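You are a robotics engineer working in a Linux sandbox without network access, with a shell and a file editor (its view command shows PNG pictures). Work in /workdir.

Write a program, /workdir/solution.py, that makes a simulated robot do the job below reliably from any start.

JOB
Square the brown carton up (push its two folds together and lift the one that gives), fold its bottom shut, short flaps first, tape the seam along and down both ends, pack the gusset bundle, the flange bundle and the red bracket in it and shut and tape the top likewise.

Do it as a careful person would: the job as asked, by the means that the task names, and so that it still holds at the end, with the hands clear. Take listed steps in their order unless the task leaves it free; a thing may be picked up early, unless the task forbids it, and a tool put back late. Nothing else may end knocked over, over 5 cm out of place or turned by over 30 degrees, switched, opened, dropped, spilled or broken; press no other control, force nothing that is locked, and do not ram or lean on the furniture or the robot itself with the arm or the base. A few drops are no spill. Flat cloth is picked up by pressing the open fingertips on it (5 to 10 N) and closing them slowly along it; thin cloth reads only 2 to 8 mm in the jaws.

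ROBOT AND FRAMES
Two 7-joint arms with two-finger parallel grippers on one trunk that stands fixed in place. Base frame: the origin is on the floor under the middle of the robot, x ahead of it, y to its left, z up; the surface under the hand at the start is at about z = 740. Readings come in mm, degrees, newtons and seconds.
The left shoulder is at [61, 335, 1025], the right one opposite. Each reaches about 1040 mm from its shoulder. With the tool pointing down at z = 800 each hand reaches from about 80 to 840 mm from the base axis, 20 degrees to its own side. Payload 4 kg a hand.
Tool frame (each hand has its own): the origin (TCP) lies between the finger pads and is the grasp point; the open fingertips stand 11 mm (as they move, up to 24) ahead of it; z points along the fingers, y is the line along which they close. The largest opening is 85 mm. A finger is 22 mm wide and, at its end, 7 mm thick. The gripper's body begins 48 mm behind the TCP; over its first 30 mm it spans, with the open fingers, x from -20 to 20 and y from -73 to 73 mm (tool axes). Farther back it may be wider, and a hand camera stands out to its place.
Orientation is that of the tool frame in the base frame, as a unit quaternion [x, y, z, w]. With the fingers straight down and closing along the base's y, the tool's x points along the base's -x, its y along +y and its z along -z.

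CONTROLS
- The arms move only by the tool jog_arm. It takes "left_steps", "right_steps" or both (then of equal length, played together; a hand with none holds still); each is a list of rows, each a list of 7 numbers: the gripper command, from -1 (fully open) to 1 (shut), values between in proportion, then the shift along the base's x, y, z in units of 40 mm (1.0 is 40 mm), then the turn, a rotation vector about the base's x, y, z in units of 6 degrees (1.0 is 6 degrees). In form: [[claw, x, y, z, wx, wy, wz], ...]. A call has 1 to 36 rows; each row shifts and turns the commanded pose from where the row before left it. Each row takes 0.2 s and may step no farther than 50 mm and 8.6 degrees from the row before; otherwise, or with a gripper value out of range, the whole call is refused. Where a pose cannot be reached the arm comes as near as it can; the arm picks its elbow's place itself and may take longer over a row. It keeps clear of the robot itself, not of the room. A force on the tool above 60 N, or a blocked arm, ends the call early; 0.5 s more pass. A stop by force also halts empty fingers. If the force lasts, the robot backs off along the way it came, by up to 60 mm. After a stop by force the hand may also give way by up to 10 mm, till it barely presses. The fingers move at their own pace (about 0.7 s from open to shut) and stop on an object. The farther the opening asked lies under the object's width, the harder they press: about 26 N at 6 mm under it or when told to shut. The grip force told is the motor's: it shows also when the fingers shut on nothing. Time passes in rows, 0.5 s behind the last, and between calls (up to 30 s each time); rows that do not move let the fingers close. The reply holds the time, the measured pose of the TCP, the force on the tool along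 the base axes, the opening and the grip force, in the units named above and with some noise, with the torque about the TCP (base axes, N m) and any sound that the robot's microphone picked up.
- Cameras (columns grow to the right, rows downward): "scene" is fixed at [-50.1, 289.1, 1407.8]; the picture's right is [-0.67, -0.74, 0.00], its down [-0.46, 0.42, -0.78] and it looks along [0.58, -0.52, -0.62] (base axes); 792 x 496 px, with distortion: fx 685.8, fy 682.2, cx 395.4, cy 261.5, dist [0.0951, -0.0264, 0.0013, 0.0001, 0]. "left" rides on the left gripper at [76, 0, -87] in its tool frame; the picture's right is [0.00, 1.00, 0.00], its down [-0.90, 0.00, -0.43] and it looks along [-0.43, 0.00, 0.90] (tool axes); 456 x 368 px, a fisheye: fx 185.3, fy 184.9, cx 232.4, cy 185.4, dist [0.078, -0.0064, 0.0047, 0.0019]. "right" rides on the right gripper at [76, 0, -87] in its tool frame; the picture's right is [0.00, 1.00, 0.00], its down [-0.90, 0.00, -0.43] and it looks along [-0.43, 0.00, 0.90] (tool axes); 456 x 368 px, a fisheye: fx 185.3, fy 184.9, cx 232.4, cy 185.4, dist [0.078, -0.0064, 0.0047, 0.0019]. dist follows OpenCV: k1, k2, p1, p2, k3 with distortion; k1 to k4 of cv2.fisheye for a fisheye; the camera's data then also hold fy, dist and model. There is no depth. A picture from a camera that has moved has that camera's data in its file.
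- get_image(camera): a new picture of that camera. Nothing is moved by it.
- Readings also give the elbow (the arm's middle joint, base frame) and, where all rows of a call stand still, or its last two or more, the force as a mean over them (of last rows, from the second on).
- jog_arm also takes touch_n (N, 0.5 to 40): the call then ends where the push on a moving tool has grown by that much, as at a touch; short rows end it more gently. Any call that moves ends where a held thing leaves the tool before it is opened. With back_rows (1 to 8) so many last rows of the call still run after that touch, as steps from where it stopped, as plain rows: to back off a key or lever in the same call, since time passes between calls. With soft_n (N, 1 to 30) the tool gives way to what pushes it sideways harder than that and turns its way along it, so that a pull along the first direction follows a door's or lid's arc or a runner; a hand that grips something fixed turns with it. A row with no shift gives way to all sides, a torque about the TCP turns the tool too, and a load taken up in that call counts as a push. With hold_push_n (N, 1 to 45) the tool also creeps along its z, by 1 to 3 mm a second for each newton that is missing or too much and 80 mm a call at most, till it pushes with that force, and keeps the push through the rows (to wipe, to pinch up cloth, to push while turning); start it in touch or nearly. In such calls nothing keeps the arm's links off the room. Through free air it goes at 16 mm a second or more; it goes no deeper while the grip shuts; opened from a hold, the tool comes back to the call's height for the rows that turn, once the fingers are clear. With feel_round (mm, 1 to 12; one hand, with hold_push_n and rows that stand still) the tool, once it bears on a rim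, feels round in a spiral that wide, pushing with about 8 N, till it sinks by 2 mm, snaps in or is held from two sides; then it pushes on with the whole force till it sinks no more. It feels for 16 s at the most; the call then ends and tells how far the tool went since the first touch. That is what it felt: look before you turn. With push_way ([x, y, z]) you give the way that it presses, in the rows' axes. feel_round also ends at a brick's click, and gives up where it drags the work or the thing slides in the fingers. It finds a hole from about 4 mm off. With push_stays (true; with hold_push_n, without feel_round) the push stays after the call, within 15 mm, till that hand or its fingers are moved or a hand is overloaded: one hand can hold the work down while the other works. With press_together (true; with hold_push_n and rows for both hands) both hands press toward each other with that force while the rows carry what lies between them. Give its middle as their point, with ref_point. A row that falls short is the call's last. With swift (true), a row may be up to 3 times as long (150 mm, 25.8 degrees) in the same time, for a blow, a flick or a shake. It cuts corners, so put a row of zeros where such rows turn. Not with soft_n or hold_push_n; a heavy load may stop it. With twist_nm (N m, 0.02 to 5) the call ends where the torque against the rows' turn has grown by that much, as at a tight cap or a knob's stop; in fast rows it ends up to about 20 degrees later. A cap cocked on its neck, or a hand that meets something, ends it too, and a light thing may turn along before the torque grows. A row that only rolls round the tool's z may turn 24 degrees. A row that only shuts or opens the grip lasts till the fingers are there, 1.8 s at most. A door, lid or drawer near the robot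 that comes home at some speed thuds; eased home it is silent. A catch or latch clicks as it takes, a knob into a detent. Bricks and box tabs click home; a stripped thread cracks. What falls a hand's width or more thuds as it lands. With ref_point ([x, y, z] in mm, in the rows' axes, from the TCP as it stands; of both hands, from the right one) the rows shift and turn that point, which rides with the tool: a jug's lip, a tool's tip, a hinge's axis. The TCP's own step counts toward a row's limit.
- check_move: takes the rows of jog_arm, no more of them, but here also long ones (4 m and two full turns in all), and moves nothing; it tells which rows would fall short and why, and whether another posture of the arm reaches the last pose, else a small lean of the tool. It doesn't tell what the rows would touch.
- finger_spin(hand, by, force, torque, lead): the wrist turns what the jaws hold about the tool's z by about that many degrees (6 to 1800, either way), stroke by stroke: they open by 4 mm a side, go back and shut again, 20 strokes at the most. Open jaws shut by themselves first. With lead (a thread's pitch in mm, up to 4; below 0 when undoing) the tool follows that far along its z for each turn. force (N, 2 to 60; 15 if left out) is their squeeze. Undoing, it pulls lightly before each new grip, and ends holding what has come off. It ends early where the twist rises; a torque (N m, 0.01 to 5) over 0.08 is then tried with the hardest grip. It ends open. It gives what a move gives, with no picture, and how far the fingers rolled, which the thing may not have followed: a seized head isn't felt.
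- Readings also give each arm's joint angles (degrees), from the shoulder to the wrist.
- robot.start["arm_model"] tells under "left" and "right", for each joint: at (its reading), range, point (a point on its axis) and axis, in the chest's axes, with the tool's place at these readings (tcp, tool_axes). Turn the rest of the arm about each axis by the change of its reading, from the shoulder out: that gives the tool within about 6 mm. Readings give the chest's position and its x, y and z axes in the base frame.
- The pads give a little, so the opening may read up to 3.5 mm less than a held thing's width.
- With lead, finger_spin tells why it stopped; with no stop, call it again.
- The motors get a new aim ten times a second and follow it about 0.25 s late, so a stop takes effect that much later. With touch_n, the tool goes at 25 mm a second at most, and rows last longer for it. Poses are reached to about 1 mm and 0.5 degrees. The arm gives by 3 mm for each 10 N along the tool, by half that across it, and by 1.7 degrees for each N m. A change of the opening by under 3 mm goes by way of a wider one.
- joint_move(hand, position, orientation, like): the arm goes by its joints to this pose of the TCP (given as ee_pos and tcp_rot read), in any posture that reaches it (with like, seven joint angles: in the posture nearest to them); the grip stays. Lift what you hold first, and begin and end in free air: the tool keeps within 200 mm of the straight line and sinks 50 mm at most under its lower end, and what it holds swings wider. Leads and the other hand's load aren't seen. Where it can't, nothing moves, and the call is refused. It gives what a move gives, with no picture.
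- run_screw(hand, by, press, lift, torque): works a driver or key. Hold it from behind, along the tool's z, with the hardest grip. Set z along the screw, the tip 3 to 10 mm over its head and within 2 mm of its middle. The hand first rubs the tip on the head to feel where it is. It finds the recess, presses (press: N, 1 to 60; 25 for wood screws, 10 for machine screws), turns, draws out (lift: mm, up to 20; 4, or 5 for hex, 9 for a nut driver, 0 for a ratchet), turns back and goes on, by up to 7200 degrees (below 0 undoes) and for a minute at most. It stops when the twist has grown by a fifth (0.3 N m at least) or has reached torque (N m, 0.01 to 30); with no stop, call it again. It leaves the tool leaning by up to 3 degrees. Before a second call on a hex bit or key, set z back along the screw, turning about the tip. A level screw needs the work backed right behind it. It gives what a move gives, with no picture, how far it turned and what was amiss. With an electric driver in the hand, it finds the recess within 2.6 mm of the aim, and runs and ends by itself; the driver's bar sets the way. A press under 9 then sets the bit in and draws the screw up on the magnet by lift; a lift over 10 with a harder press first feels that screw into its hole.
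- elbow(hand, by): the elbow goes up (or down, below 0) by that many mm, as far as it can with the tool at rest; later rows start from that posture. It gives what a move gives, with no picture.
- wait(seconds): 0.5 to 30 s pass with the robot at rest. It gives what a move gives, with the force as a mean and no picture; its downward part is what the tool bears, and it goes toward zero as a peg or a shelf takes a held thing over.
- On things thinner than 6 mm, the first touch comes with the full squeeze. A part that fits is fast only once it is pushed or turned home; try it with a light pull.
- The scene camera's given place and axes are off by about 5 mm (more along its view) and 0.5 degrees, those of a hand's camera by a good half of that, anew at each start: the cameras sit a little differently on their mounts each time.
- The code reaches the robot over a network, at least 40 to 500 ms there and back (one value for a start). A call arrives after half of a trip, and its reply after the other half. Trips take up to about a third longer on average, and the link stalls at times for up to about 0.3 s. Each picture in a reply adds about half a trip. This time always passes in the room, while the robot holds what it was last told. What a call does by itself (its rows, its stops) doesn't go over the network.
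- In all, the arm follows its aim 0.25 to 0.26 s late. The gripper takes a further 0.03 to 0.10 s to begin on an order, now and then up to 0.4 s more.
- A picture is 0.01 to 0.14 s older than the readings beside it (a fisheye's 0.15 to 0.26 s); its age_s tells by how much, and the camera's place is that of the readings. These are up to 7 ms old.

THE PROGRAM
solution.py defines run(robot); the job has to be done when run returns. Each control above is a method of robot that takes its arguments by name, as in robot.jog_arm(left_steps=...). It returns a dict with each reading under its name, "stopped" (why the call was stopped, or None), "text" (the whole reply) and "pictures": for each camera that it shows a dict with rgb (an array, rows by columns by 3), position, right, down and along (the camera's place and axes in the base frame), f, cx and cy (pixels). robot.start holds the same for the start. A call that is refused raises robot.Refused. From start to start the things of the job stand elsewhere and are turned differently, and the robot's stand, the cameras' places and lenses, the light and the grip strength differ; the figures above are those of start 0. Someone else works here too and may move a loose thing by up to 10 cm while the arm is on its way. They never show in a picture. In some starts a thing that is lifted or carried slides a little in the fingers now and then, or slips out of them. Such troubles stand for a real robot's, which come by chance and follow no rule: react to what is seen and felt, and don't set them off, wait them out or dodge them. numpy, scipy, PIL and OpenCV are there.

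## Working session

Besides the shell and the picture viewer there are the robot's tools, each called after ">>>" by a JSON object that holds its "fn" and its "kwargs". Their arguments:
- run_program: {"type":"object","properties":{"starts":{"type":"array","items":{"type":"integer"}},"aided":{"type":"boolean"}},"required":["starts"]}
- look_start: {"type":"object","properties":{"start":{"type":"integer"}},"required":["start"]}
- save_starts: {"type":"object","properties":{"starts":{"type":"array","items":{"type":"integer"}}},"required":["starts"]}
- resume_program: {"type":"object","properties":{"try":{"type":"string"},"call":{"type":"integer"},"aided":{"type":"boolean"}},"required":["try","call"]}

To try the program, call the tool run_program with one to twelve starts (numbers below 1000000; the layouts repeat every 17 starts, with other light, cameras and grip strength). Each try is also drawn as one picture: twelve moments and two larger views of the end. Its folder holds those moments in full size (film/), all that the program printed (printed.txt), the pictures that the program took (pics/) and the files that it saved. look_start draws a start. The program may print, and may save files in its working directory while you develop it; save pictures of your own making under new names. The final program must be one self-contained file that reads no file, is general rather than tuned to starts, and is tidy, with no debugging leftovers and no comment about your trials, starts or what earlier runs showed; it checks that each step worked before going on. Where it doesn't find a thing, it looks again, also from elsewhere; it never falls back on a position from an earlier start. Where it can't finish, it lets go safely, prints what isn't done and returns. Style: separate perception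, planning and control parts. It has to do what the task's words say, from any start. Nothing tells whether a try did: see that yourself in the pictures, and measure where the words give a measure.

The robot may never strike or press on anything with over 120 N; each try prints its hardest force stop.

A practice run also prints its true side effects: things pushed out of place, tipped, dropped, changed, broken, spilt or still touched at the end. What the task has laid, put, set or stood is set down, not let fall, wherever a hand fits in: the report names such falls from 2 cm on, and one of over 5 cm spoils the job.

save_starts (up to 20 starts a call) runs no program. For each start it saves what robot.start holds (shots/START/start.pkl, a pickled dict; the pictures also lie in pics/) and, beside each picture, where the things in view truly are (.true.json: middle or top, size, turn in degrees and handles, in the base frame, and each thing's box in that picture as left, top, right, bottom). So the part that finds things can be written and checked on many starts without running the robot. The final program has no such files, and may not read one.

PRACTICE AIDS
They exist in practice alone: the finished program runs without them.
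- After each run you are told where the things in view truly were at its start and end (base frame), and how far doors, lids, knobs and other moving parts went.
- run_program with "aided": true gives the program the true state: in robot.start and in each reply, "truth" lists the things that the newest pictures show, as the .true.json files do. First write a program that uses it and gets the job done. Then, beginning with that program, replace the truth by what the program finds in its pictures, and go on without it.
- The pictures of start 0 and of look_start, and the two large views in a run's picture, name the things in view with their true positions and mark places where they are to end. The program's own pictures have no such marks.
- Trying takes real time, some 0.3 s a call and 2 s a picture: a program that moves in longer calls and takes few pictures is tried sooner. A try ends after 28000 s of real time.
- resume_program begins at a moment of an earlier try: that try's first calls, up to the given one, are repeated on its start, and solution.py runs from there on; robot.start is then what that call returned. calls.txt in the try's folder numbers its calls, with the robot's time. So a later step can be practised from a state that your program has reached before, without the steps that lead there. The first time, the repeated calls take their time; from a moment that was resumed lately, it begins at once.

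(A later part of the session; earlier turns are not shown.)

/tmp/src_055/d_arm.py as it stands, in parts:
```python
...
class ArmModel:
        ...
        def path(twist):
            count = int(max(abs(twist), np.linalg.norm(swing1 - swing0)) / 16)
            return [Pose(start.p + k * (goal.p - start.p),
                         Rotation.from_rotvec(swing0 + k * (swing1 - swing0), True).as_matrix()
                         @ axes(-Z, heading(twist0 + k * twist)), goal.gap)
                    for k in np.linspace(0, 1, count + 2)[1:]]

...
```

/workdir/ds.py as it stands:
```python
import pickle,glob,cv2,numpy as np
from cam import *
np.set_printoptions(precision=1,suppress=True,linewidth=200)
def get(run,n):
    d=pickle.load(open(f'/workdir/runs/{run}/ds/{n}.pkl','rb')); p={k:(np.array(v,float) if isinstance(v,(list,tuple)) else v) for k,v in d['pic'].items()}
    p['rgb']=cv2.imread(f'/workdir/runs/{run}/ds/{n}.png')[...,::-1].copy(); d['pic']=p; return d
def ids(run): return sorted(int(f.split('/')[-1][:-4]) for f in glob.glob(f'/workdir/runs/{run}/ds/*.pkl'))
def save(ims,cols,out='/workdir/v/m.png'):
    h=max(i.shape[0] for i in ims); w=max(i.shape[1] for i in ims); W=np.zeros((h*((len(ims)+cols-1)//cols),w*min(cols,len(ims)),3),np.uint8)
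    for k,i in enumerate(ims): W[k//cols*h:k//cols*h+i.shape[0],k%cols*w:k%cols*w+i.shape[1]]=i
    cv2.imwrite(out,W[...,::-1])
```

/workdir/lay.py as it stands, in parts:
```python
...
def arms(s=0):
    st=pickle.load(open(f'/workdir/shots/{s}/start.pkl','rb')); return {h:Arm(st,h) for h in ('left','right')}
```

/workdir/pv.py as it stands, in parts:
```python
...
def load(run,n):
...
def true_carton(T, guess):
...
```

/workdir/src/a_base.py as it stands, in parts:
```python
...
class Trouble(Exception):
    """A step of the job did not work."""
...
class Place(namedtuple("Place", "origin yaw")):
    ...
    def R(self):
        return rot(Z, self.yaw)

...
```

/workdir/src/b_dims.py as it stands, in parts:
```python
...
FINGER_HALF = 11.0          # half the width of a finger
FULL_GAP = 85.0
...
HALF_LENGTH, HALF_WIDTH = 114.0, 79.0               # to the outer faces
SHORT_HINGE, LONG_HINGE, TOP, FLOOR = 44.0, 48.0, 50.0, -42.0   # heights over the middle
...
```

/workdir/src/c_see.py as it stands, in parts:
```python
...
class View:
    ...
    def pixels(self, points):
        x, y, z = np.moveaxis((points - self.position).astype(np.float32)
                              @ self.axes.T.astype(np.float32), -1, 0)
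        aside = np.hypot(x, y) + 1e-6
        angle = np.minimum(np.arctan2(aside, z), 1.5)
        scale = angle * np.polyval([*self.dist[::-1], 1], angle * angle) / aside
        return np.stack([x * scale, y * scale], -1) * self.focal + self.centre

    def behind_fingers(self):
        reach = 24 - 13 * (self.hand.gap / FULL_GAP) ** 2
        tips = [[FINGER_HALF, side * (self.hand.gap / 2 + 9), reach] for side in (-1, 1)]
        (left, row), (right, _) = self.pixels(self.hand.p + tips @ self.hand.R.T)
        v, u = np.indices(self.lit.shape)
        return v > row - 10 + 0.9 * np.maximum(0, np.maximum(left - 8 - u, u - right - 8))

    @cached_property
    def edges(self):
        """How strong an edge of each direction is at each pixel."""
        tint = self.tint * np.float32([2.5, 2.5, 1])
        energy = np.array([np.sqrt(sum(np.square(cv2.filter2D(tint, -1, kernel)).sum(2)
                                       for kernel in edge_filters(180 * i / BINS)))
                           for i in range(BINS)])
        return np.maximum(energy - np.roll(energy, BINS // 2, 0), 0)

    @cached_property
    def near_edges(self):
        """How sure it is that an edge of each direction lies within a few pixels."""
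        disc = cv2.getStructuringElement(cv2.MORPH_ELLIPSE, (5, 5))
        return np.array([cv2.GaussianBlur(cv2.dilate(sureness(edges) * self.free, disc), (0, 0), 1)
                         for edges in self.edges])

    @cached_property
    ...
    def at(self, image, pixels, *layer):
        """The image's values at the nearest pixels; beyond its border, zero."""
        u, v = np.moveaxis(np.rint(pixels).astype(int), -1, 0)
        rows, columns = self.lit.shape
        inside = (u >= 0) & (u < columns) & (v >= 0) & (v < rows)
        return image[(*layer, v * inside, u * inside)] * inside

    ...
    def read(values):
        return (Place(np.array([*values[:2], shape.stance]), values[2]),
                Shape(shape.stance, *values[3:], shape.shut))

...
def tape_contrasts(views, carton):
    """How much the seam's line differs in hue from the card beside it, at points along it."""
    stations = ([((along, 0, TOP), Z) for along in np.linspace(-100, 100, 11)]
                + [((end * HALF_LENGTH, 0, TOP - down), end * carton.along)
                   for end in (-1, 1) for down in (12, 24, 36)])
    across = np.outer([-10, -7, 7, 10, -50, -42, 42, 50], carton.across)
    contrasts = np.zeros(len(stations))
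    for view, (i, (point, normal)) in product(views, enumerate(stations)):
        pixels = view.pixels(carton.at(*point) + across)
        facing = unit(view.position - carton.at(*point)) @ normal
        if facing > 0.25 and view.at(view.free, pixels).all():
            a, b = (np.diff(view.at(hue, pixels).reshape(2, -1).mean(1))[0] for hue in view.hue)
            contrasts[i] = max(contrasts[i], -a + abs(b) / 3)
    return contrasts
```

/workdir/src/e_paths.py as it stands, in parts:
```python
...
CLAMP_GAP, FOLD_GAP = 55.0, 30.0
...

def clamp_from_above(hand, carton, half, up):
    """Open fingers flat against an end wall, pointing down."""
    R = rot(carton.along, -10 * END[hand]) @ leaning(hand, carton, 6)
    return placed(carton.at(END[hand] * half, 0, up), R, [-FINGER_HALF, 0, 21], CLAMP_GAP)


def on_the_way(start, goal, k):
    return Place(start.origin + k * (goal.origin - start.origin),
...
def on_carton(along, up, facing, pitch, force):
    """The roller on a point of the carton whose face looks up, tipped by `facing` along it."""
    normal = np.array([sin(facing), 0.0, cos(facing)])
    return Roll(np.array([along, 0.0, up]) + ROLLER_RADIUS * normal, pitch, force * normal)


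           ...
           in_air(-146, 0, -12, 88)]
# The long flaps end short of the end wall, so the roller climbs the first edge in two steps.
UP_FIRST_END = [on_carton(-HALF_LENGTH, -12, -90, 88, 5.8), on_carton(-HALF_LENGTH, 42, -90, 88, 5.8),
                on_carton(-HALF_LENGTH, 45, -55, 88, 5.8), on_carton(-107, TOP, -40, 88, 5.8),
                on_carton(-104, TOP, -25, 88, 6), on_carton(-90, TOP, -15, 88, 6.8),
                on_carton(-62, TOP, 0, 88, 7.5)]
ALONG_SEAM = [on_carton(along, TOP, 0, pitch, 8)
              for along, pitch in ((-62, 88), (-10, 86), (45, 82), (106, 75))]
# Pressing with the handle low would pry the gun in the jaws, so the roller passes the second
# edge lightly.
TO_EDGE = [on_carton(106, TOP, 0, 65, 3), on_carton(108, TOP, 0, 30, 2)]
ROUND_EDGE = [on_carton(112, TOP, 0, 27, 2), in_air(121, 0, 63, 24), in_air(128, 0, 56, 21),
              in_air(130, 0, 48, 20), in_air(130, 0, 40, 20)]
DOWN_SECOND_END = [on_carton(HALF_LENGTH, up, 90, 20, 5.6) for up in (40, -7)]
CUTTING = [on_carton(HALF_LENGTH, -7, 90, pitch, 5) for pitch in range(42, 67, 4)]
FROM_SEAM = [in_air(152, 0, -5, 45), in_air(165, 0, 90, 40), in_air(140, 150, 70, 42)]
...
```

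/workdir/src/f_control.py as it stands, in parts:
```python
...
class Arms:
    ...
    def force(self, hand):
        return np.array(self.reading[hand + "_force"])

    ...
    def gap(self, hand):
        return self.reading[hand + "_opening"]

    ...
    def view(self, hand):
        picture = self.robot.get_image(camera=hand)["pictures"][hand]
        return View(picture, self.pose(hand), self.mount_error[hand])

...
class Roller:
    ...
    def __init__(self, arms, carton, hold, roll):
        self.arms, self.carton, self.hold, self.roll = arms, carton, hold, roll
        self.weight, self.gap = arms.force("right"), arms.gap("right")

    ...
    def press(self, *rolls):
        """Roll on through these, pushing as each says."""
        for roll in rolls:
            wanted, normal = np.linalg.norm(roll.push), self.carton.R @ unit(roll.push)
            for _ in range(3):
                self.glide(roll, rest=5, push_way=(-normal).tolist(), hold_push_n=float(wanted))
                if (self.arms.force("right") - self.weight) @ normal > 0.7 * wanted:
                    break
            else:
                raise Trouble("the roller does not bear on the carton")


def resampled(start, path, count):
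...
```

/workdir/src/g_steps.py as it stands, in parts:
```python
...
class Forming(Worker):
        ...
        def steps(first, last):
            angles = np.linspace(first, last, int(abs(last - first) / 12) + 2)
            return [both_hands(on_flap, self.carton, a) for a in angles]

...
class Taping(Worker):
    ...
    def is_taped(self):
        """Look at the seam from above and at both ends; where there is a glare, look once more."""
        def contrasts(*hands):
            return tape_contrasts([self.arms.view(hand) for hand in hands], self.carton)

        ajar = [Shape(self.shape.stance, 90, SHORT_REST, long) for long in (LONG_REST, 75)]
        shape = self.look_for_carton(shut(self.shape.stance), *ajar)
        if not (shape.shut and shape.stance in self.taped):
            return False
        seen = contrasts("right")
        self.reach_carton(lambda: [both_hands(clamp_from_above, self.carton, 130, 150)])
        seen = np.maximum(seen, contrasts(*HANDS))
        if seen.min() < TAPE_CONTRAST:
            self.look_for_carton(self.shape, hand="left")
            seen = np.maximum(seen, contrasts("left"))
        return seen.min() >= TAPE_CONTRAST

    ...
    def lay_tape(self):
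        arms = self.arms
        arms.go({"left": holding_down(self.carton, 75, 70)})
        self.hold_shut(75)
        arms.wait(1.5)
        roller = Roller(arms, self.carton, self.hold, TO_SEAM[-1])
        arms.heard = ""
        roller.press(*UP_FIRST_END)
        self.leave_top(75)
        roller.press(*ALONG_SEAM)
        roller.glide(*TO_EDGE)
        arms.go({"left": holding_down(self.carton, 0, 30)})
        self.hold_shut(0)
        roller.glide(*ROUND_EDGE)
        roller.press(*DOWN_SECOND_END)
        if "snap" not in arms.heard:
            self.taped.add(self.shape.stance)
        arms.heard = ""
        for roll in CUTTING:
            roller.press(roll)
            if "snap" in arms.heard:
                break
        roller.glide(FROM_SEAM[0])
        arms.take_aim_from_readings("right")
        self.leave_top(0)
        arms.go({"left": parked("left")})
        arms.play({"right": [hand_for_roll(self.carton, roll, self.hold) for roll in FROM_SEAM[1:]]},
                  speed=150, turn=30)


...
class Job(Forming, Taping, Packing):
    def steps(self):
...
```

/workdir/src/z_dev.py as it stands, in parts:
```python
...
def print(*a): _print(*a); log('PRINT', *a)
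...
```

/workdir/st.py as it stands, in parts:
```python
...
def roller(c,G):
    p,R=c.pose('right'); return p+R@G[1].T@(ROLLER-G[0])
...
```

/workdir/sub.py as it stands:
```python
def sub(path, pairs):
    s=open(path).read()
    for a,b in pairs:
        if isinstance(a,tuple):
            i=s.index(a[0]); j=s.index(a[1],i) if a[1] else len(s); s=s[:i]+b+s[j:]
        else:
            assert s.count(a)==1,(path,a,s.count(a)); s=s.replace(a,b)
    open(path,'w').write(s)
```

```bash
cd /workdir; for r in runs/055* runs/056*; do echo "## $r"; grep -E "snap|^===.*tape" $r/log.txt | sed -E 's/ q\[[^]]*\]//g' | cut -c1-130; done; cat > /tmp/a.py <<'E'
exec(open('/workdir/pv.py').read())
import os
print(sorted(int(f[:-4]) for f in os.listdir('/workdir/runs/059_start39/ds') if f.endswith('png')))
E
python3 /tmp/a.py
```

```text
## runs/055_start0
=== step 4 tape the bottom from call 61
=== step 4 tape the bottom from call 95
[151] press<lay_tape 426s | r [224 -337 1031] F[-3. -1.2 -4.2] g22/26 !! heard: snap
=== step 11 tape the top from call 325
[367] press<lay_tape 965s | r [531 -142 1033] F[5.5 2.6 -2.8] g22/26 !! heard: rip, snap, rip, rip
[380] press<lay_tape 1001s | r [282 -294 1042] F[0. -1. -0.4] g22/25 !! heard: snap, rip
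[390] press<lay_tape 1028s | r [158 -370 885] F[-3.9 -3.4 -2.7] g22/25 !! heard: snap, rip
[395] lay_tape<tape 1047s | r [316 -472 1076] F[-0.3 -0.7 -3.9] g22/26 !! heard: snap
## runs/055_start1
=== step 4 tape the bottom from call 62
[120] press<lay_tape 347s | r [208 -343 1078] F[-0.8 -0.2 -1.2] g22/42 !! heard: snap
=== step 11 tape the top from call 264
=== step 11 tape the top from call 296
[323] press<lay_tape 850s | r [535 -137 1032] F[5.4 2.4 -4.1] g22/41 !! heard: rip, snap, rip, rip
[338] press<lay_tape 888s | r [231 -329 1037] F[-0.6 -0.5 -0.3] g0/34 !! heard: snap, thud / stopped in row 16 (right hand): the h
=== step 11 tape the top from call 346
[375] press<lay_tape 977s | r [536 -138 1036] F[5.1 3.1 -1.4] g22/41 !! heard: snap, rip, rip
[399] press<lay_tape 1045s | r [195 -331 945] F[0.4 0.3 -4. ] g22/41 !! the right upper arm leant on something, up to 11 N / heard
[405] lay_tape<tape 1063s | r [305 -463 1079] F[-0.7 0.1 -4.6] g22/41 !! the right upper arm leant on something, up to 24 N / hear
## runs/055_start14
=== step 4 tape the bottom from call 63
[139] press<lay_tape 383s | r [222 -340 1035] F[-3. -2.9 -2.1] g22/21 !! heard: snap
=== step 11 tape the top from call 274
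[318] press<lay_tape 812s | r [534 -135 1030] F[4.8 2.2 -4.6] g22/21 !! heard: rip, snap, rip, rip
[337] press<lay_tape 865s | r [166 -376 885] F[-4.3 -3.4 -3.1] g22/20 !! heard: rip, snap, rip
[342] lay_tape<tape 884s | r [329 -472 1077] F[0.2 0.1 -4.2] g22/20 !! heard: snap
## runs/055_start7
=== step 4 tape the bottom from call 60
[114] press<lay_tape 334s | r [258 -318 1119] F[0. -0.4 0.4] g0/25 !! heard: snap, thud / stopped in row 10 (right hand): the held
=== step 4 tape the bottom from call 122
=== step 4 tape the bottom from call 132
## runs/055_start8
=== step 4 tape the bottom from call 84
[142] press<lay_tape 369s | r [209 -341 1085] F[0.3 0.7 -4.1] g22/36 !! heard: snap
=== step 11 tape the top from call 290
[330] press<lay_tape 862s | r [534 -139 1033] F[4.2 3.2 -3.1] g22/35 !! heard: rip, snap, rip, rip
[351] put_gun_back<tape 913s | r [347 -402 1035] F[-0.2 0. -0.6] g0/26 !! heard: snap / stopped in row 7 (right hand): the held th
=== step 11 tape the top from call 359
=== step 11 tape the top from call 368
## runs/055_start9
## runs/056_start0
[63, 64, 74, 78, 86, 88, 95, 131, 138, 141, 142, 146, 147, 149, 150, 154, 155, 157, 161, 168, 170, 177, 218, 225, 229, 230, 234, 235, 237, 238, 242, 243, 255, 256, 267, 271, 274, 280, 289, 290, 292, 295, 302, 311, 312, 314, 318, 324, 333, 334, 337, 338, 347, 350, 351, 360, 363, 364, 374, 378, 385, 387, 394, 438, 445, 449, 451, 455, 462, 464, 471, 511, 518, 522, 524, 528, 535, 537, 544, 581, 588, 591, 594, 598, 605, 607, 615, 655, 662, 666, 668, 672, 679, 681, 688, 728, 735, 739]
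```

View /workdir/runs/059_start39/film.png

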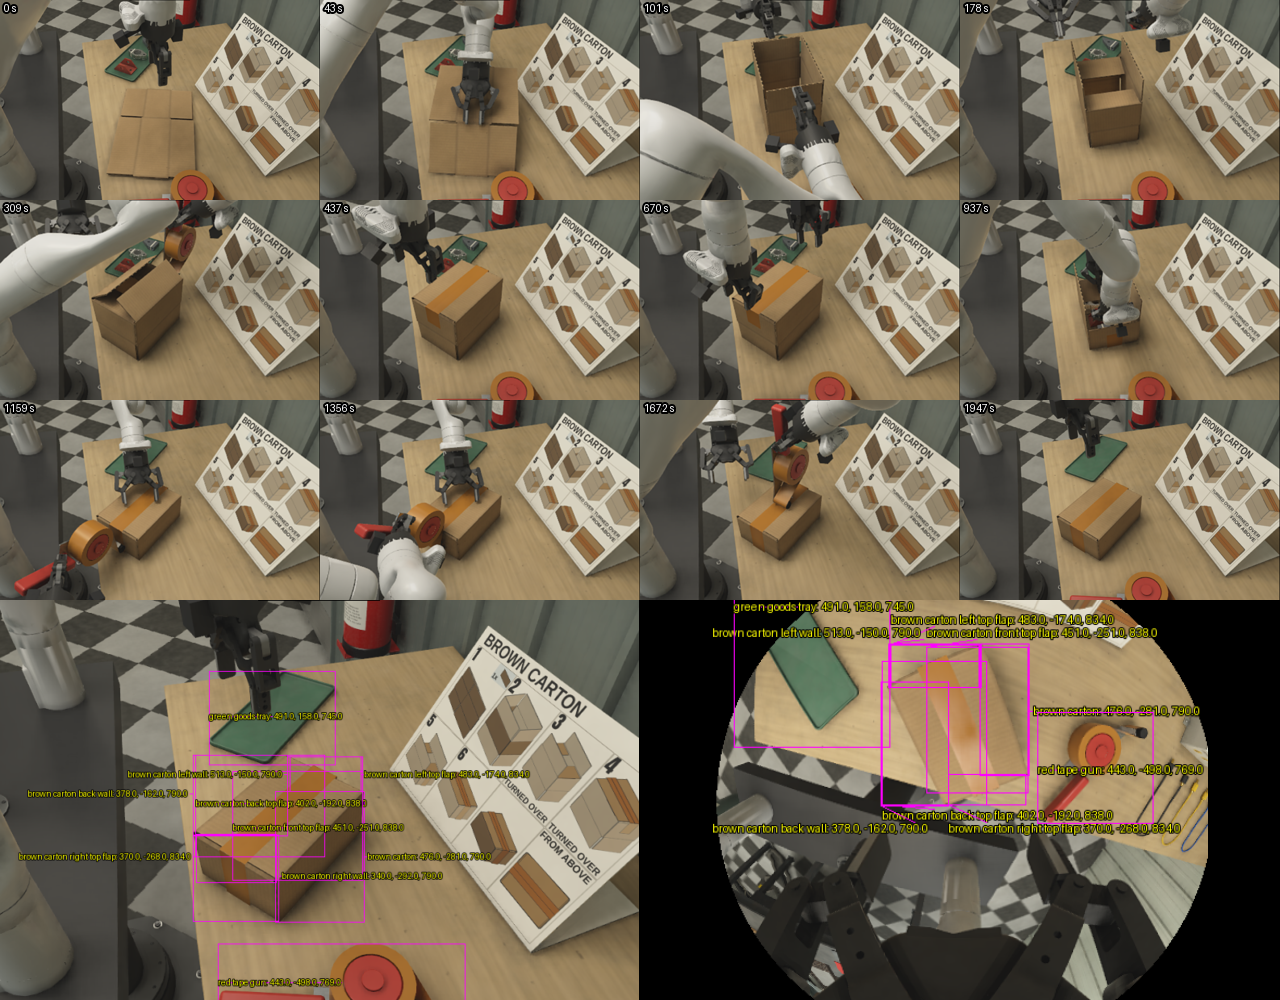

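```bash
cd /workdir; ls runs/059_start39/film; cat > /tmp/a.py <<'E'
exec(open('/workdir/pv.py').read())
import glob
ims=[]
F=sorted(glob.glob('/workdir/runs/059_start39/film/*.png'))
for i,box in ((5,(150,190,330,330)),(6,(150,190,330,330)),(7,(240,200,420,340)),(10,(160,200,340,340)),(11,(160,200,340,340))):
    im=cv2.imread(F[i]); x0,y0,x1,y1=box; ims.append(cv2.resize(im[y0:y1,x0:x1],(540,420),interpolation=cv2.INTER_CUBIC))
def wall(run,n,end):
    v=load(run,n); c=true_carton(v.T,v.guess)[0]
    ys=np.arange(-90,90,1/3); zs=np.arange(70,-70,-1/3)
    P=c.at(end*114)+ys[None,:,None]*c.across+zs[:,None,None]*Z
    uv=v.pixels(P).astype(np.float32); return cv2.remap(v.rgb,uv[...,0],uv[...,1],cv2.INTER_CUBIC)[...,::-1]
for n,e in ((234,-1),(235,1),(255,-1),(256,1),(363,-1),(364,1),(337,-1)): ims.append(wall('059_start39',n,e))
cv2.imwrite('/workdir/v/m.png',np.vstack([np.hstack(ims[i:i+4]) for i in (0,4,8)]))
E
python3 /tmp/a.py
```

```text
00_0s.png
01_43s.png
02_101s.png
03_178s.png
04_309s.png
05_437s.png
06_670s.png
07_937s.png
08_1159s.png
09_1356s.png
10_1672s.png
11_1947s.png
```

View /workdir/v/m.png

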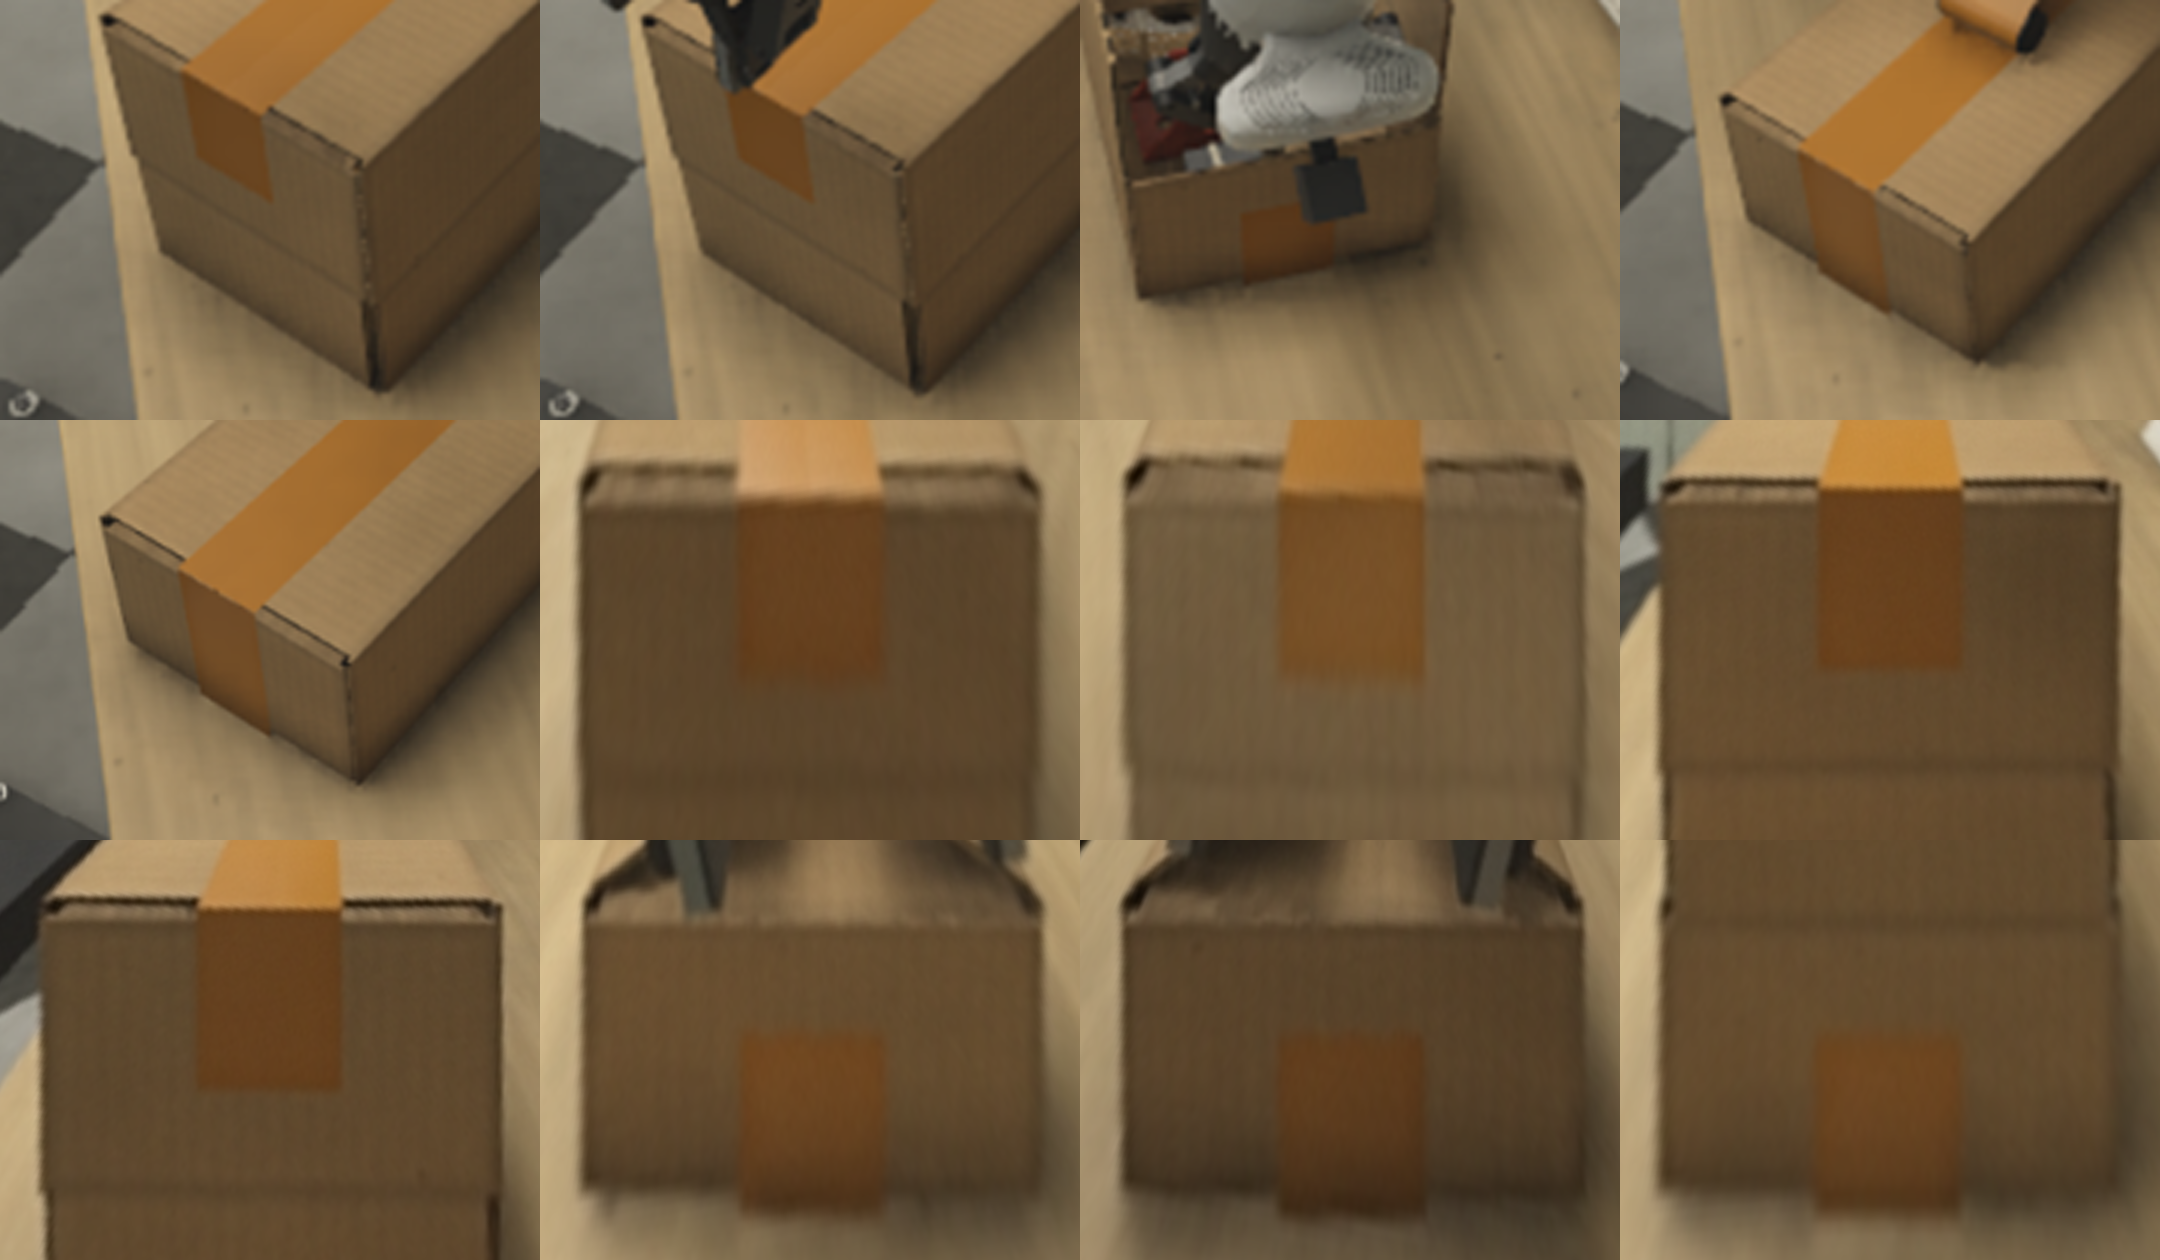

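```bash
cd /workdir; cat > /tmp/e.py <<'E'
import sys; sys.path.insert(0,'/workdir')
from sub import sub
sub('src/c_see.py',[
("""    @cached_property
    def edges(self):""","""    @cached_property
    def between_fingers(self):
        tips = [[-FINGER_HALF, side * (self.hand.gap / 2 - 4), 11] for side in (-1, 1)]
        (left, row), (right, _) = self.pixels(self.hand.p + tips @ self.hand.R.T)
        v, u = np.indices(self.lit.shape)
        return (left < u) & (u < right) & (v < row + 35)

    @cached_property
    def edges(self):"""),
("if facing > 0.25 and view.at(view.free, pixels).all():","if facing > 0.25 and view.at(view.free | view.between_fingers, pixels).all():"),
])
sub('src/e_paths.py',[
("def clamp_from_above(hand, carton, half, up):","def clamp_from_above(hand, carton, half, up, gap=CLAMP_GAP):"),
("[-FINGER_HALF, 0, 21], CLAMP_GAP)\n\n\ndef on_the_way","[-FINGER_HALF, 0, 21], gap)\n\n\ndef on_the_way"),
(("# The long flaps end short","ALONG_SEAM = ["),
"""FIRST_TAIL = [on_carton(-HALF_LENGTH, up, -90, 88, 5.8) for up in (-12, 24)]
# The long flaps end short of the end wall, so the roller climbs the first edge in two steps.
OVER_FIRST_EDGE = [on_carton(along, up, facing, 88, force) for along, up, facing, force in (
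    (-HALF_LENGTH, 42, -90, 5.8), (-HALF_LENGTH, 45, -55, 5.8), (-107, TOP, -40, 5.8),
    (-104, TOP, -25, 6), (-90, TOP, -15, 6.8), (-62, TOP, 0, 7.5))]
"""),
("(45, 82), (106, 75))]","(45, 82), (104, 75))]"),
("TO_EDGE = [on_carton(106, TOP, 0, 65, 3), on_carton(108, TOP, 0, 30, 2)]","TO_EDGE = [on_carton(104, TOP, 0, 65, 3), on_carton(107, TOP, 0, 30, 2)]"),
("for up in (40, -7)]\n","for up in (40, 24)]\nSECOND_TAIL = [on_carton(HALF_LENGTH, -7, 90, 20, 5.6)]\n"),
])
sub('src/f_control.py',[
("""            else:
                raise Trouble("the roller does not bear on the carton")
""",""),
("""arms.force("right"), arms.gap("right")""","""arms.force("right") * Z, arms.gap("right")"""),
])
sub('src/g_steps.py',[
("self.carton, 130, 150)])","self.carton, 130, 150, FULL_GAP)])"),
("""        arms.heard = ""
        roller.press(*UP_FIRST_END)
""","""        roller.press(*FIRST_TAIL)
        arms.heard = ""
        roller.press(*OVER_FIRST_EDGE)
"""),
("""            self.taped.add(self.shape.stance)
""","""            self.taped.add(self.shape.stance)
        roller.press(*SECOND_TAIL)
"""),
])
E
python3 /tmp/e.py; cat > /tmp/a.py <<'E'
exec(open('/workdir/pv.py').read())
ims=[]
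for n in (141,142,149,150,154,155,449):
    v=load('059_start39',n); c=true_carton(v.T,v.guess); c=c[0] if c else v.guess
    print(n,v.hand.gap,(tape_contrasts([v],c)*100).round().astype(int))
    im=v.rgb.copy(); m=(v.free|v.between_fingers); im[~m]=im[~m]//2+np.uint8([0,0,100]); ims.append(im)
ims.append(ims[0]*0)
cv2.imwrite('/workdir/v/m.png',np.vstack([np.hstack(ims[:4]),np.hstack(ims[4:])])[...,::-1])
E
python3 /tmp/a.py
```

```text
141 84.7 [25 21 15  8  7 18  8  4  3  4  4  0  0  0  0  0  0]
142 84.7 [25 21 15  9  7 17  8  3  3  4  5  0  0  0  0  0  0]
149 54.8 [15  0  0  0  0  0  0  0  0  0  0 23 21 21  0  0  0]
150 54.7 [ 0  0 33  0  0  0  0  0  0  0 30  0  0  0 27 25 24]
154 84.5 [29 28 29 28 22 10  4  1  1  2  5  0  0  0  0  0  0]
155 84.5 [29 28 29 28 22 10  4  2  1  2  4  0  0  0  0  0  0]
449 84.6 [22 18 13 10 11 19  8  6  5  5  8  0  0  0  0  0  0]
```

View /workdir/v/m.png

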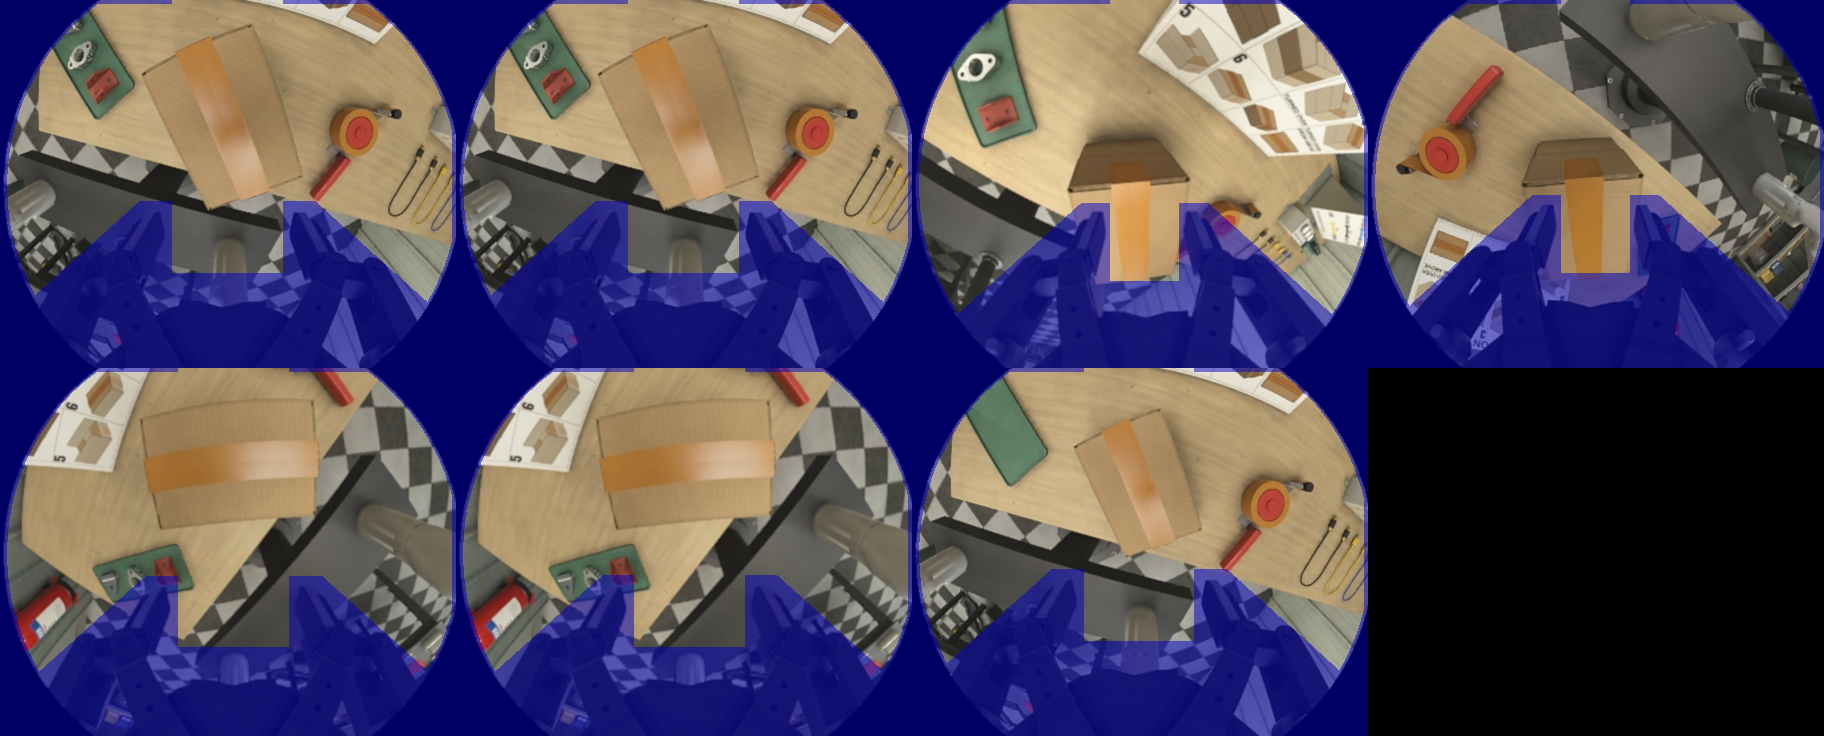

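```bash
cd /workdir; cat fakeall.sh; cat fake.py | head -120
```

```text
#!/bin/bash
cd /workdir; L=${@:-0 1 2 3 4 5 6 7 8 9 10 11 12 13 14 15 16}
for n in $L; do echo $n; done | xargs -P2 -I{} sh -c 'python3 fake.py {} > /tmp/fk{}.txt 2>&1'; for n in $L; do echo "#$n $(tail -3 /tmp/fk$n.txt | cut -c1-32 | tr '\n' ' ')"; head -n -3 /tmp/fk$n.txt | cut -c1-190 | grep -v "packed, shut" | tail -6; done
"""Kinematic smoke test of the job's code paths: python3 fake.py START"""
import sys,os,pickle,json,glob
os.makedirs('/tmp/fake'+sys.argv[1],exist_ok=True); os.chdir('/tmp/fake'+sys.argv[1]); open('log.txt','w')
exec(open('/workdir/solution.py').read())
N=int(sys.argv[1]); S=pickle.load(open(f'/workdir/shots/{N}/start.pkl','rb'))
T={}
for f in glob.glob(f'/workdir/shots/{N}/pics/*.true.json'):
    for t in (lambda d:d if isinstance(d,list) else d['things'])(json.load(open(f))): T[t['name']]=t
if 'brown carton' not in T: c=T['brown carton back wall']['centre']; yw={3:-100,5:-80,6:-105,8:-85,9:-112}[N]; T['brown carton']=dict(centre=np.array(c)-150*heading(yw),yaw=yw)
T.setdefault('red tape gun',dict(centre=[450+N*8,-480-N*15,769],yaw=-27+N*5))
class Fake:
    class Refused(Exception): pass
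    def __init__(s):
        s.start=S; s.M={h:ArmModel(S,h) for h in HANDS}; s.q={h:np.array(S[h+'_joint angles']) for h in HANDS}; s.t=0; s.g={h:85 for h in HANDS}
        s.p={h:Pose(np.array(S[h+'_ee_pos']),Rotation.from_quat(S[h+'_tcp_rot']).as_matrix()) for h in HANDS}
    def reply(s,text=''):
        r=dict(t=s.t,stopped=None,text=text,heard='rip snap')
        for h in HANDS: r.update({h+'_ee_pos':s.p[h].p,h+'_tcp_rot':Rotation.from_matrix(s.p[h].R).as_quat(),h+'_force':[0,0,20.],h+'_opening':max(s.g[h],22),h+'_gripper_force':20*(s.g[h]<22),h+'_joint angles':s.q[h]})
        return r
    def jog_arm(s,touch_n=None,push_way=None,hold_push_n=None,**kw):
        msg=set()
        for k,rows in kw.items():
            h=k[:-6]; m=s.M[h]; assert 1<=len(rows)<=36
            for r in rows:
                assert abs(r[0])<=1 and np.linalg.norm(r[1:4])*40<=50 and np.linalg.norm(r[4:])*6<=8.6,r
                s.p[h]=Pose(s.p[h].p+np.array(r[1:4])*40,Rotation.from_rotvec(np.array(r[4:])*6,True).as_matrix()@s.p[h].R); s.q[h],_=m.follow(s.q[h],s.p[h])
                s.g[h]=(1-r[0])*42.5; room=np.minimum(s.q[h]-m.low,m.high-s.q[h])
                if room.min()<2: msg.add(f'{h} J{room.argmin()+1} limit')
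                if m.stretch(s.p[h])>728: msg.add(f'{h} stretched')
        s.t+=.2*len(rows)+.5; return s.reply(' '.join(msg))
    def joint_move(s,hand,position,orientation,like):
        s.p[hand]=Pose(np.array(position),Rotation.from_quat(orientation).as_matrix()); s.q[hand]=np.array(like); s.t+=10; return s.reply('jm')
    def wait(s,seconds): s.t+=seconds; return s.reply()
    def get_image(s,camera): return dict(s.reply(),pictures={camera:dict(S['pictures'][camera])})
FIRST=[1]
def find_carton(views,guess,shapes,*a):
    if FIRST: FIRST.pop(); b=T['brown carton']; return Place(np.array([*b['centre'][:2],740.]),b['yaw']),FLAT
    return at_height(guess,shapes[0].stance),shapes[0]
def find_gun(view): g=T['red tape gun']; return Place(np.array(g['centre'],float),g['yaw'])
def find_hold(view): return gun_hold(44,-55,1)
def find_good(good,*a): g=T[good.name]; return Place(np.array([*g['centre'][:2],745.]),g['yaw'])
AR=[0]
def area_packed(*a): AR[0]+=3000; return AR[0]
def tape_contrasts(*a): return np.ones(17)
def mount_error(*a): return np.zeros(3)
class View:
    def __init__(s,p,h,e): s.hand=h
Job.clamp=lambda s,a,b:(s.arms.descend(a),s.arms.play(b,speed=30))
Roller.press=lambda s,*rolls:[s.glide(r) for r in rolls]
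t0=time.time(); drive(Fake()); _print('cpu',round(time.time()-t0))
os.system("grep -E '!!|PRINT' log.txt | grep -v jm$ | sed -E 's/ F\\[[^]]*\\] g[0-9/]*//g' | cut -c1-200; tail -2 log.txt | cut -c1-60; grep -c joint_move log.txt")
```

```bash
cd /workdir; sed -i "s/heard='rip snap'/heard='rip'/" fake.py; ./fakeall.sh 0 5 2>&1 | tail -12
```

```text
#0 18 The carton is packed, shut and t cpu 11 
[366] 915s | l [509 -107 1075] F[0. 0. 20.] g85/0 q[33 40 -1
#5 16 The carton is packed, shut and t cpu 12 
[364] 910s | l [509 -107 1075] F[0. 0. 20.] g85/0 q[25 44 -4
```

>>> {"fn": "run_program", "kwargs": {"starts": [51,52,53,54,55,56,57,58,59,60,61,62], "aided": true}}

```text
start 51: the program ran to its end; ended at 634 s after 272 calls; force stops 0; side effects: none; picture: runs/060_start51/film.png
truly, at the start (base frame, mm): brown carton middle [462.0, -197.0, 742.0], turned -69.0 degrees; gusset bundle middle [494.0, 88.0, 754.0], turned -97.0 degrees; brown carton inside top [423.0, -212.0, 818.0], turned -69.0 degrees; flange bundle middle [588.0, 76.0, 757.0], turned -97.0 degrees; red bracket middle [682.0, 63.0, 763.0], turned -97.0 degrees; brown carton back wall middle [516.0, -337.0, 751.0], turned to 178.0 degrees (shut 90.0, open 0.0); brown carton right wall middle [529.0, -370.0, 744.0], turned to 2.0 degrees (shut 90.0, open 0.0); brown carton back bottom flap middle [436.0, -368.0, 751.0], turned to 0.0 degrees (shut 90.0, open 0.0); brown carton right bottom flap middle [452.0, -399.0, 744.0], turned to -0.0 degrees (shut 90.0, open 0.0); brown carton back top flap middle [597.0, -306.0, 751.0], turned to 0.0 degrees (shut 90.0, open 0.0); brown carton right top flap middle [606.0, -340.0, 744.0], turned to -0.0 degrees (shut 90.0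, open 0.0); brown carton front bottom flap middle [382.0, -228.0, 742.0], turned to 0.0 degrees (shut 90.0, open 0.0); brown carton front top flap middle [542.0, -166.0, 742.0], turned to 0.0 degrees (shut 90.0, open 0.0); brown carton left wall middle [449.0, -164.0, 748.0], turned to 2.0 degrees (shut 90.0, open 0.0); brown carton left bottom flap middle [372.0, -194.0, 748.0], turned to 0.0 degrees (shut 90.0, open 0.0); green goods tray middle [588.0, 76.0, 745.0], turned -97.0 degrees
truly, at the end (base frame, mm): brown carton middle [384.0, -148.0, 864.0], turned -145.0 degrees; gusset bundle middle [494.0, 88.0, 754.0], turned -97.0 degrees; brown carton inside top [428.0, -211.0, 906.0], turned -145.0 degrees; flange bundle middle [588.0, 76.0, 757.0], turned -97.0 degrees; red bracket middle [682.0, 63.0, 763.0], turned -97.0 degrees; brown carton front bottom flap middle [406.0, -180.0, 912.0], turned to 90.6 degrees (shut 90.0, open 0.0); brown carton left bottom flap middle [490.0, -169.0, 904.0], turned to 96.1 degrees (shut 90.0, open 0.0); brown carton left wall middle [521.0, -147.0, 864.0], turned to 90.5 degrees (shut 90.0, open 0.0); green goods tray middle [588.0, 76.0, 745.0], turned -97.0 degrees; brown carton right wall middle [338.0, -275.0, 864.0], turned to 90.5 degrees (shut 90.0, open 0.0); brown carton right bottom flap middle [368.0, -253.0, 905.0], turned to 95.0 degrees (shut 90.0, open 0.0); brown carton front top flap middle [385.0, -149.0, 778.0], turned to 0.8 degrees (shut 90.0, open 0.0); red tape gun middle [433.0, -361.0, 767.0], turned 10.0 degrees; brown carton back bottom flap middle [452.0, -242.0, 912.0], turned to 90.6 degrees (shut 90.0, open 0.0); brown carton back wall middle [474.0, -273.0, 864.0], turned to 89.5 degrees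 (shut 90.0, open 0.0); brown carton left top flap middle [521.0, -147.0, 782.0], turned to -0.0 degrees (shut 90.0, open 0.0)
truly, parts that move: brown carton back wall turns from 90 (shut) to 0 (open) degrees: 178 at the start, 45 to 178 on the way, 89.5 at the end; brown carton right wall turns from 90 (shut) to 0 (open) degrees: 2 at the start, 2 to 135 on the way, 90.5 at the end; brown carton back bottom flap turns from 90 (shut) to 0 (open) degrees: 0 at the start, 0 to 90.7 on the way, 90.6 at the end; brown carton right bottom flap turns from 90 (shut) to 0 (open) degrees: -0 at the start, -0 to 156.3 on the way, 95 at the end; brown carton back top flap turns from 90 (shut) to 0 (open) degrees: 0 at the start, 0 to 2.5 on the way, 0.7 at the end; brown carton right top flap turns from 90 (shut) to 0 (open) degrees: -0 at the start, -0 to -0 on the way, -0 at the end; brown carton front bottom flap turns from 90 (shut) to 0 (open) degrees: 0 at the start, 0 to 90.6 on the way, 90.6 at the end; brown carton front top flap turns from 90 (shut) to 0 (open) degrees: 0 at the start, -1.2 to 1.1 on the way, 0.8 at the end
Trying to put the tape gun back after the bottom: the tape gun is not to be seen.
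Trying to put the tape gun back after the bottom: the tape gun is not to be seen.
Not yet done: put the tape gun back after the bottom.
Trying to put the tape gun back after the bottom: the tape gun is not to be seen.
Trying to put the tape gun back after the bottom: the tape gun is not to be seen.
Not yet done: put the tape gun back after the bottom.
Trying to put the tape gun back after the bottom: the tape gun is not to be seen.
Trying to put the tape gun back after the bottom: the tape gun is not to be seen.
Not yet done: put the tape gun back after the bottom.
Trying to put the tape gun back after the bottom: the tape gun is not to be seen.
Trying to put the tape gun back after the bottom: the tape gun is not to be seen.
Not yet done: put the tape gun back after the bottom.
Trying to put the tape gun back after the bottom: the tape gun is not to be seen.
Trying to put the tape gun back after the bottom: the tape gun is not to be seen.
Not yet done: put the tape gun back after the bottom.
Not done: put the tape gun back after the bottom, turn it over, pack the gusset bundle, pack the flange bundle, pack the red bracket, fold the short top flaps, fold the long top flaps, tape the top, put the tape gun back after the top.

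start 52: the program ran to its end; ended at 167 s after 55 calls; force stops 0; side effects: none; picture: runs/060_start52/film.png
truly, at the start (base frame, mm): gusset bundle middle [311.0, 7.0, 754.0], turned -89.0 degrees; brown carton inside top [324.0, -200.0, 818.0], turned -97.0 degrees; flange bundle middle [406.0, 8.0, 757.0], turned -89.0 degrees; red bracket middle [501.0, 9.0, 763.0], turned -89.0 degrees; green goods tray middle [406.0, 8.0, 745.0], turned -89.0 degrees; brown carton left wall middle [369.0, -170.0, 748.0], turned to 2.0 degrees (shut 90.0, open 0.0); brown carton left bottom flap middle [288.0, -160.0, 748.0], turned to 0.0 degrees (shut 90.0, open 0.0); brown carton left top flap middle [451.0, -179.0, 748.0], turned to 0.0 degrees (shut 90.0, open 0.0); brown carton back top flap middle [434.0, -363.0, 751.0], turned to 0.0 degrees (shut 90.0, open 0.0); brown carton right top flap middle [426.0, -398.0, 744.0], turned to -0.0 degrees (shut 90.0, open 0.0); brown carton front bottom flap middle [280.0, -195.0, 742.0], turned to 0.0 degrees (shut 90.0, open 0.0); brown carton front top flap middle [451.0, -214.0, 742.0], turned to 0.0 degrees (shut 90.0, open 0.0); red tape gun middle [452.0, -542.0, 769.0], turned -12.0 degrees; carton leaflet middle [718.0, -213.0, 873.0], turned -89.0 degrees; brown carton back wall middle [348.0, -354.0, 751.0], turned to 178.0 degrees (shut 90.0, open 0.0); brown carton right wall middle [344.0, -389.0, 744.0], turned to 2.0 degrees (shut 90.0, open 0.0)
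truly, at the end (base frame, mm): brown carton middle [365.0, -205.0, 742.0], turned -97.0 degrees; gusset bundle middle [311.0, 7.0, 754.0], turned -89.0 degrees; brown carton inside top [324.0, -200.0, 818.0], turned -97.0 degrees; flange bundle middle [406.0, 8.0, 757.0], turned -89.0 degrees; red bracket middle [501.0, 9.0, 763.0], turned -89.0 degrees; brown carton left wall middle [369.0, -170.0, 748.0], turned to 2.0 degrees (shut 90.0, open 0.0); brown carton left bottom flap middle [288.0, -160.0, 748.0], turned to 0.0 degrees (shut 90.0, open 0.0); brown carton front bottom flap middle [280.0, -195.0, 742.0], turned to 0.0 degrees (shut 90.0, open 0.0); brown carton left top flap middle [451.0, -179.0, 748.0], turned to 0.0 degrees (shut 90.0, open 0.0); brown carton front top flap middle [451.0, -214.0, 742.0], turned to 0.0 degrees (shut 90.0, open 0.0); brown carton back wall middle [348.0, -354.0, 751.0], turned to 178.0 degrees (shut 90.0, open 0.0); green goods tray middle [406.0, 8.0, 745.0], turned -89.0 degrees; brown carton back bottom flap middle [263.0, -344.0, 751.0], turned to 0.0 degrees (shut 90.0, open 0.0); brown carton back top flap middle [434.0, -363.0, 751.0], turned to 0.0 degrees (shut 90.0, open 0.0); brown carton right wall middle [344.0, -389.0, 744.0], turned to 2.0 degrees (shut 90.0, open 0.0); brown carton right bottom flap middle [262.0, -379.0, 744.0], turned to -0.0 degrees (shut 90.0, open 0.0)
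truly, parts that move: brown carton left wall turns from 90 (shut) to 0 (open) degrees: 2 at the start, 2 to 2 on the way, 2 at the end; brown carton left bottom flap turns from 90 (shut) to 0 (open) degrees: 0 at the start, 0 to 0 on the way, 0 at the end; brown carton left top flap turns from 90 (shut) to 0 (open) degrees: 0 at the start, 0 to 0 on the way, 0 at the end; brown carton back top flap turns from 90 (shut) to 0 (open) degrees: 0 at the start, 0 to 0 on the way, 0 at the end; brown carton right top flap turns from 90 (shut) to 0 (open) degrees: -0 at the start, -0 to -0 on the way, -0 at the end; brown carton front bottom flap turns from 90 (shut) to 0 (open) degrees: 0 at the start, 0 to 0 on the way, 0 at the end; brown carton front top flap turns from 90 (shut) to 0 (open) degrees: 0 at the start, 0 to 0 on the way, 0 at the end; brown carton back wall turns from 90 (shut) to 0 (open) degrees: 178 at the start, 178 to 178 on the way, 178 at the end
Trying to square the carton up: something is in the way of the fingers.
Not yet done: square the carton up.
Trying to square the carton up: something is in the way of the fingers.
Not yet done: square the carton up.
Trying to square the carton up: something is in the way of the fingers.
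Not yet done: square the carton up.
Trying to square the carton up: something is in the way of the fingers.
Not yet done: square the carton up.
Trying to square the carton up: something is in the way of the fingers.
Not yet done: square the carton up.
Not done: square the carton up, stand it bottom up, fold the short bottom flaps, fold the long bottom flaps, tape the bottom, put the tape gun back after the bottom, turn it over, pack the gusset bundle, pack the flange bundle, pack the red bracket, fold the short top flaps, fold the long top flaps, tape the top, put the tape gun back after the top.

start 53: the program ran to its end; ended at 1001 s after 390 calls; force stops 0; side effects: none; picture: runs/060_start53/film.png
truly, at the start (base frame, mm): brown carton middle [411.0, -141.0, 742.0], turned -89.0 degrees; gusset bundle middle [633.0, 238.0, 754.0], turned 133.0 degrees; brown carton inside top [368.0, -142.0, 818.0], turned -89.0 degrees; flange bundle middle [563.0, 174.0, 757.0], turned 133.0 degrees; red bracket middle [493.0, 109.0, 763.0], turned 133.0 degrees; brown carton back top flap middle [500.0, -289.0, 751.0], turned to 0.0 degrees (shut 90.0, open 0.0); brown carton back wall middle [414.0, -291.0, 751.0], turned to 178.0 degrees (shut 90.0, open 0.0); green goods tray middle [563.0, 174.0, 745.0], turned 133.0 degrees; brown carton back bottom flap middle [328.0, -293.0, 751.0], turned to 0.0 degrees (shut 90.0, open 0.0); brown carton front top flap middle [497.0, -139.0, 742.0], turned to 0.0 degrees (shut 90.0, open 0.0); brown carton left top flap middle [492.0, -104.0, 748.0], turned to 0.0 degrees (shut 90.0, open 0.0); brown carton left wall middle [410.0, -106.0, 748.0], turned to 2.0 degrees (shut 90.0, open 0.0);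 brown carton front bottom flap middle [324.0, -143.0, 742.0], turned to 0.0 degrees (shut 90.0, open 0.0); brown carton left bottom flap middle [327.0, -108.0, 748.0], turned to 0.0 degrees (shut 90.0, open 0.0); red tape gun middle [526.0, -538.0, 769.0], turned -27.0 degrees
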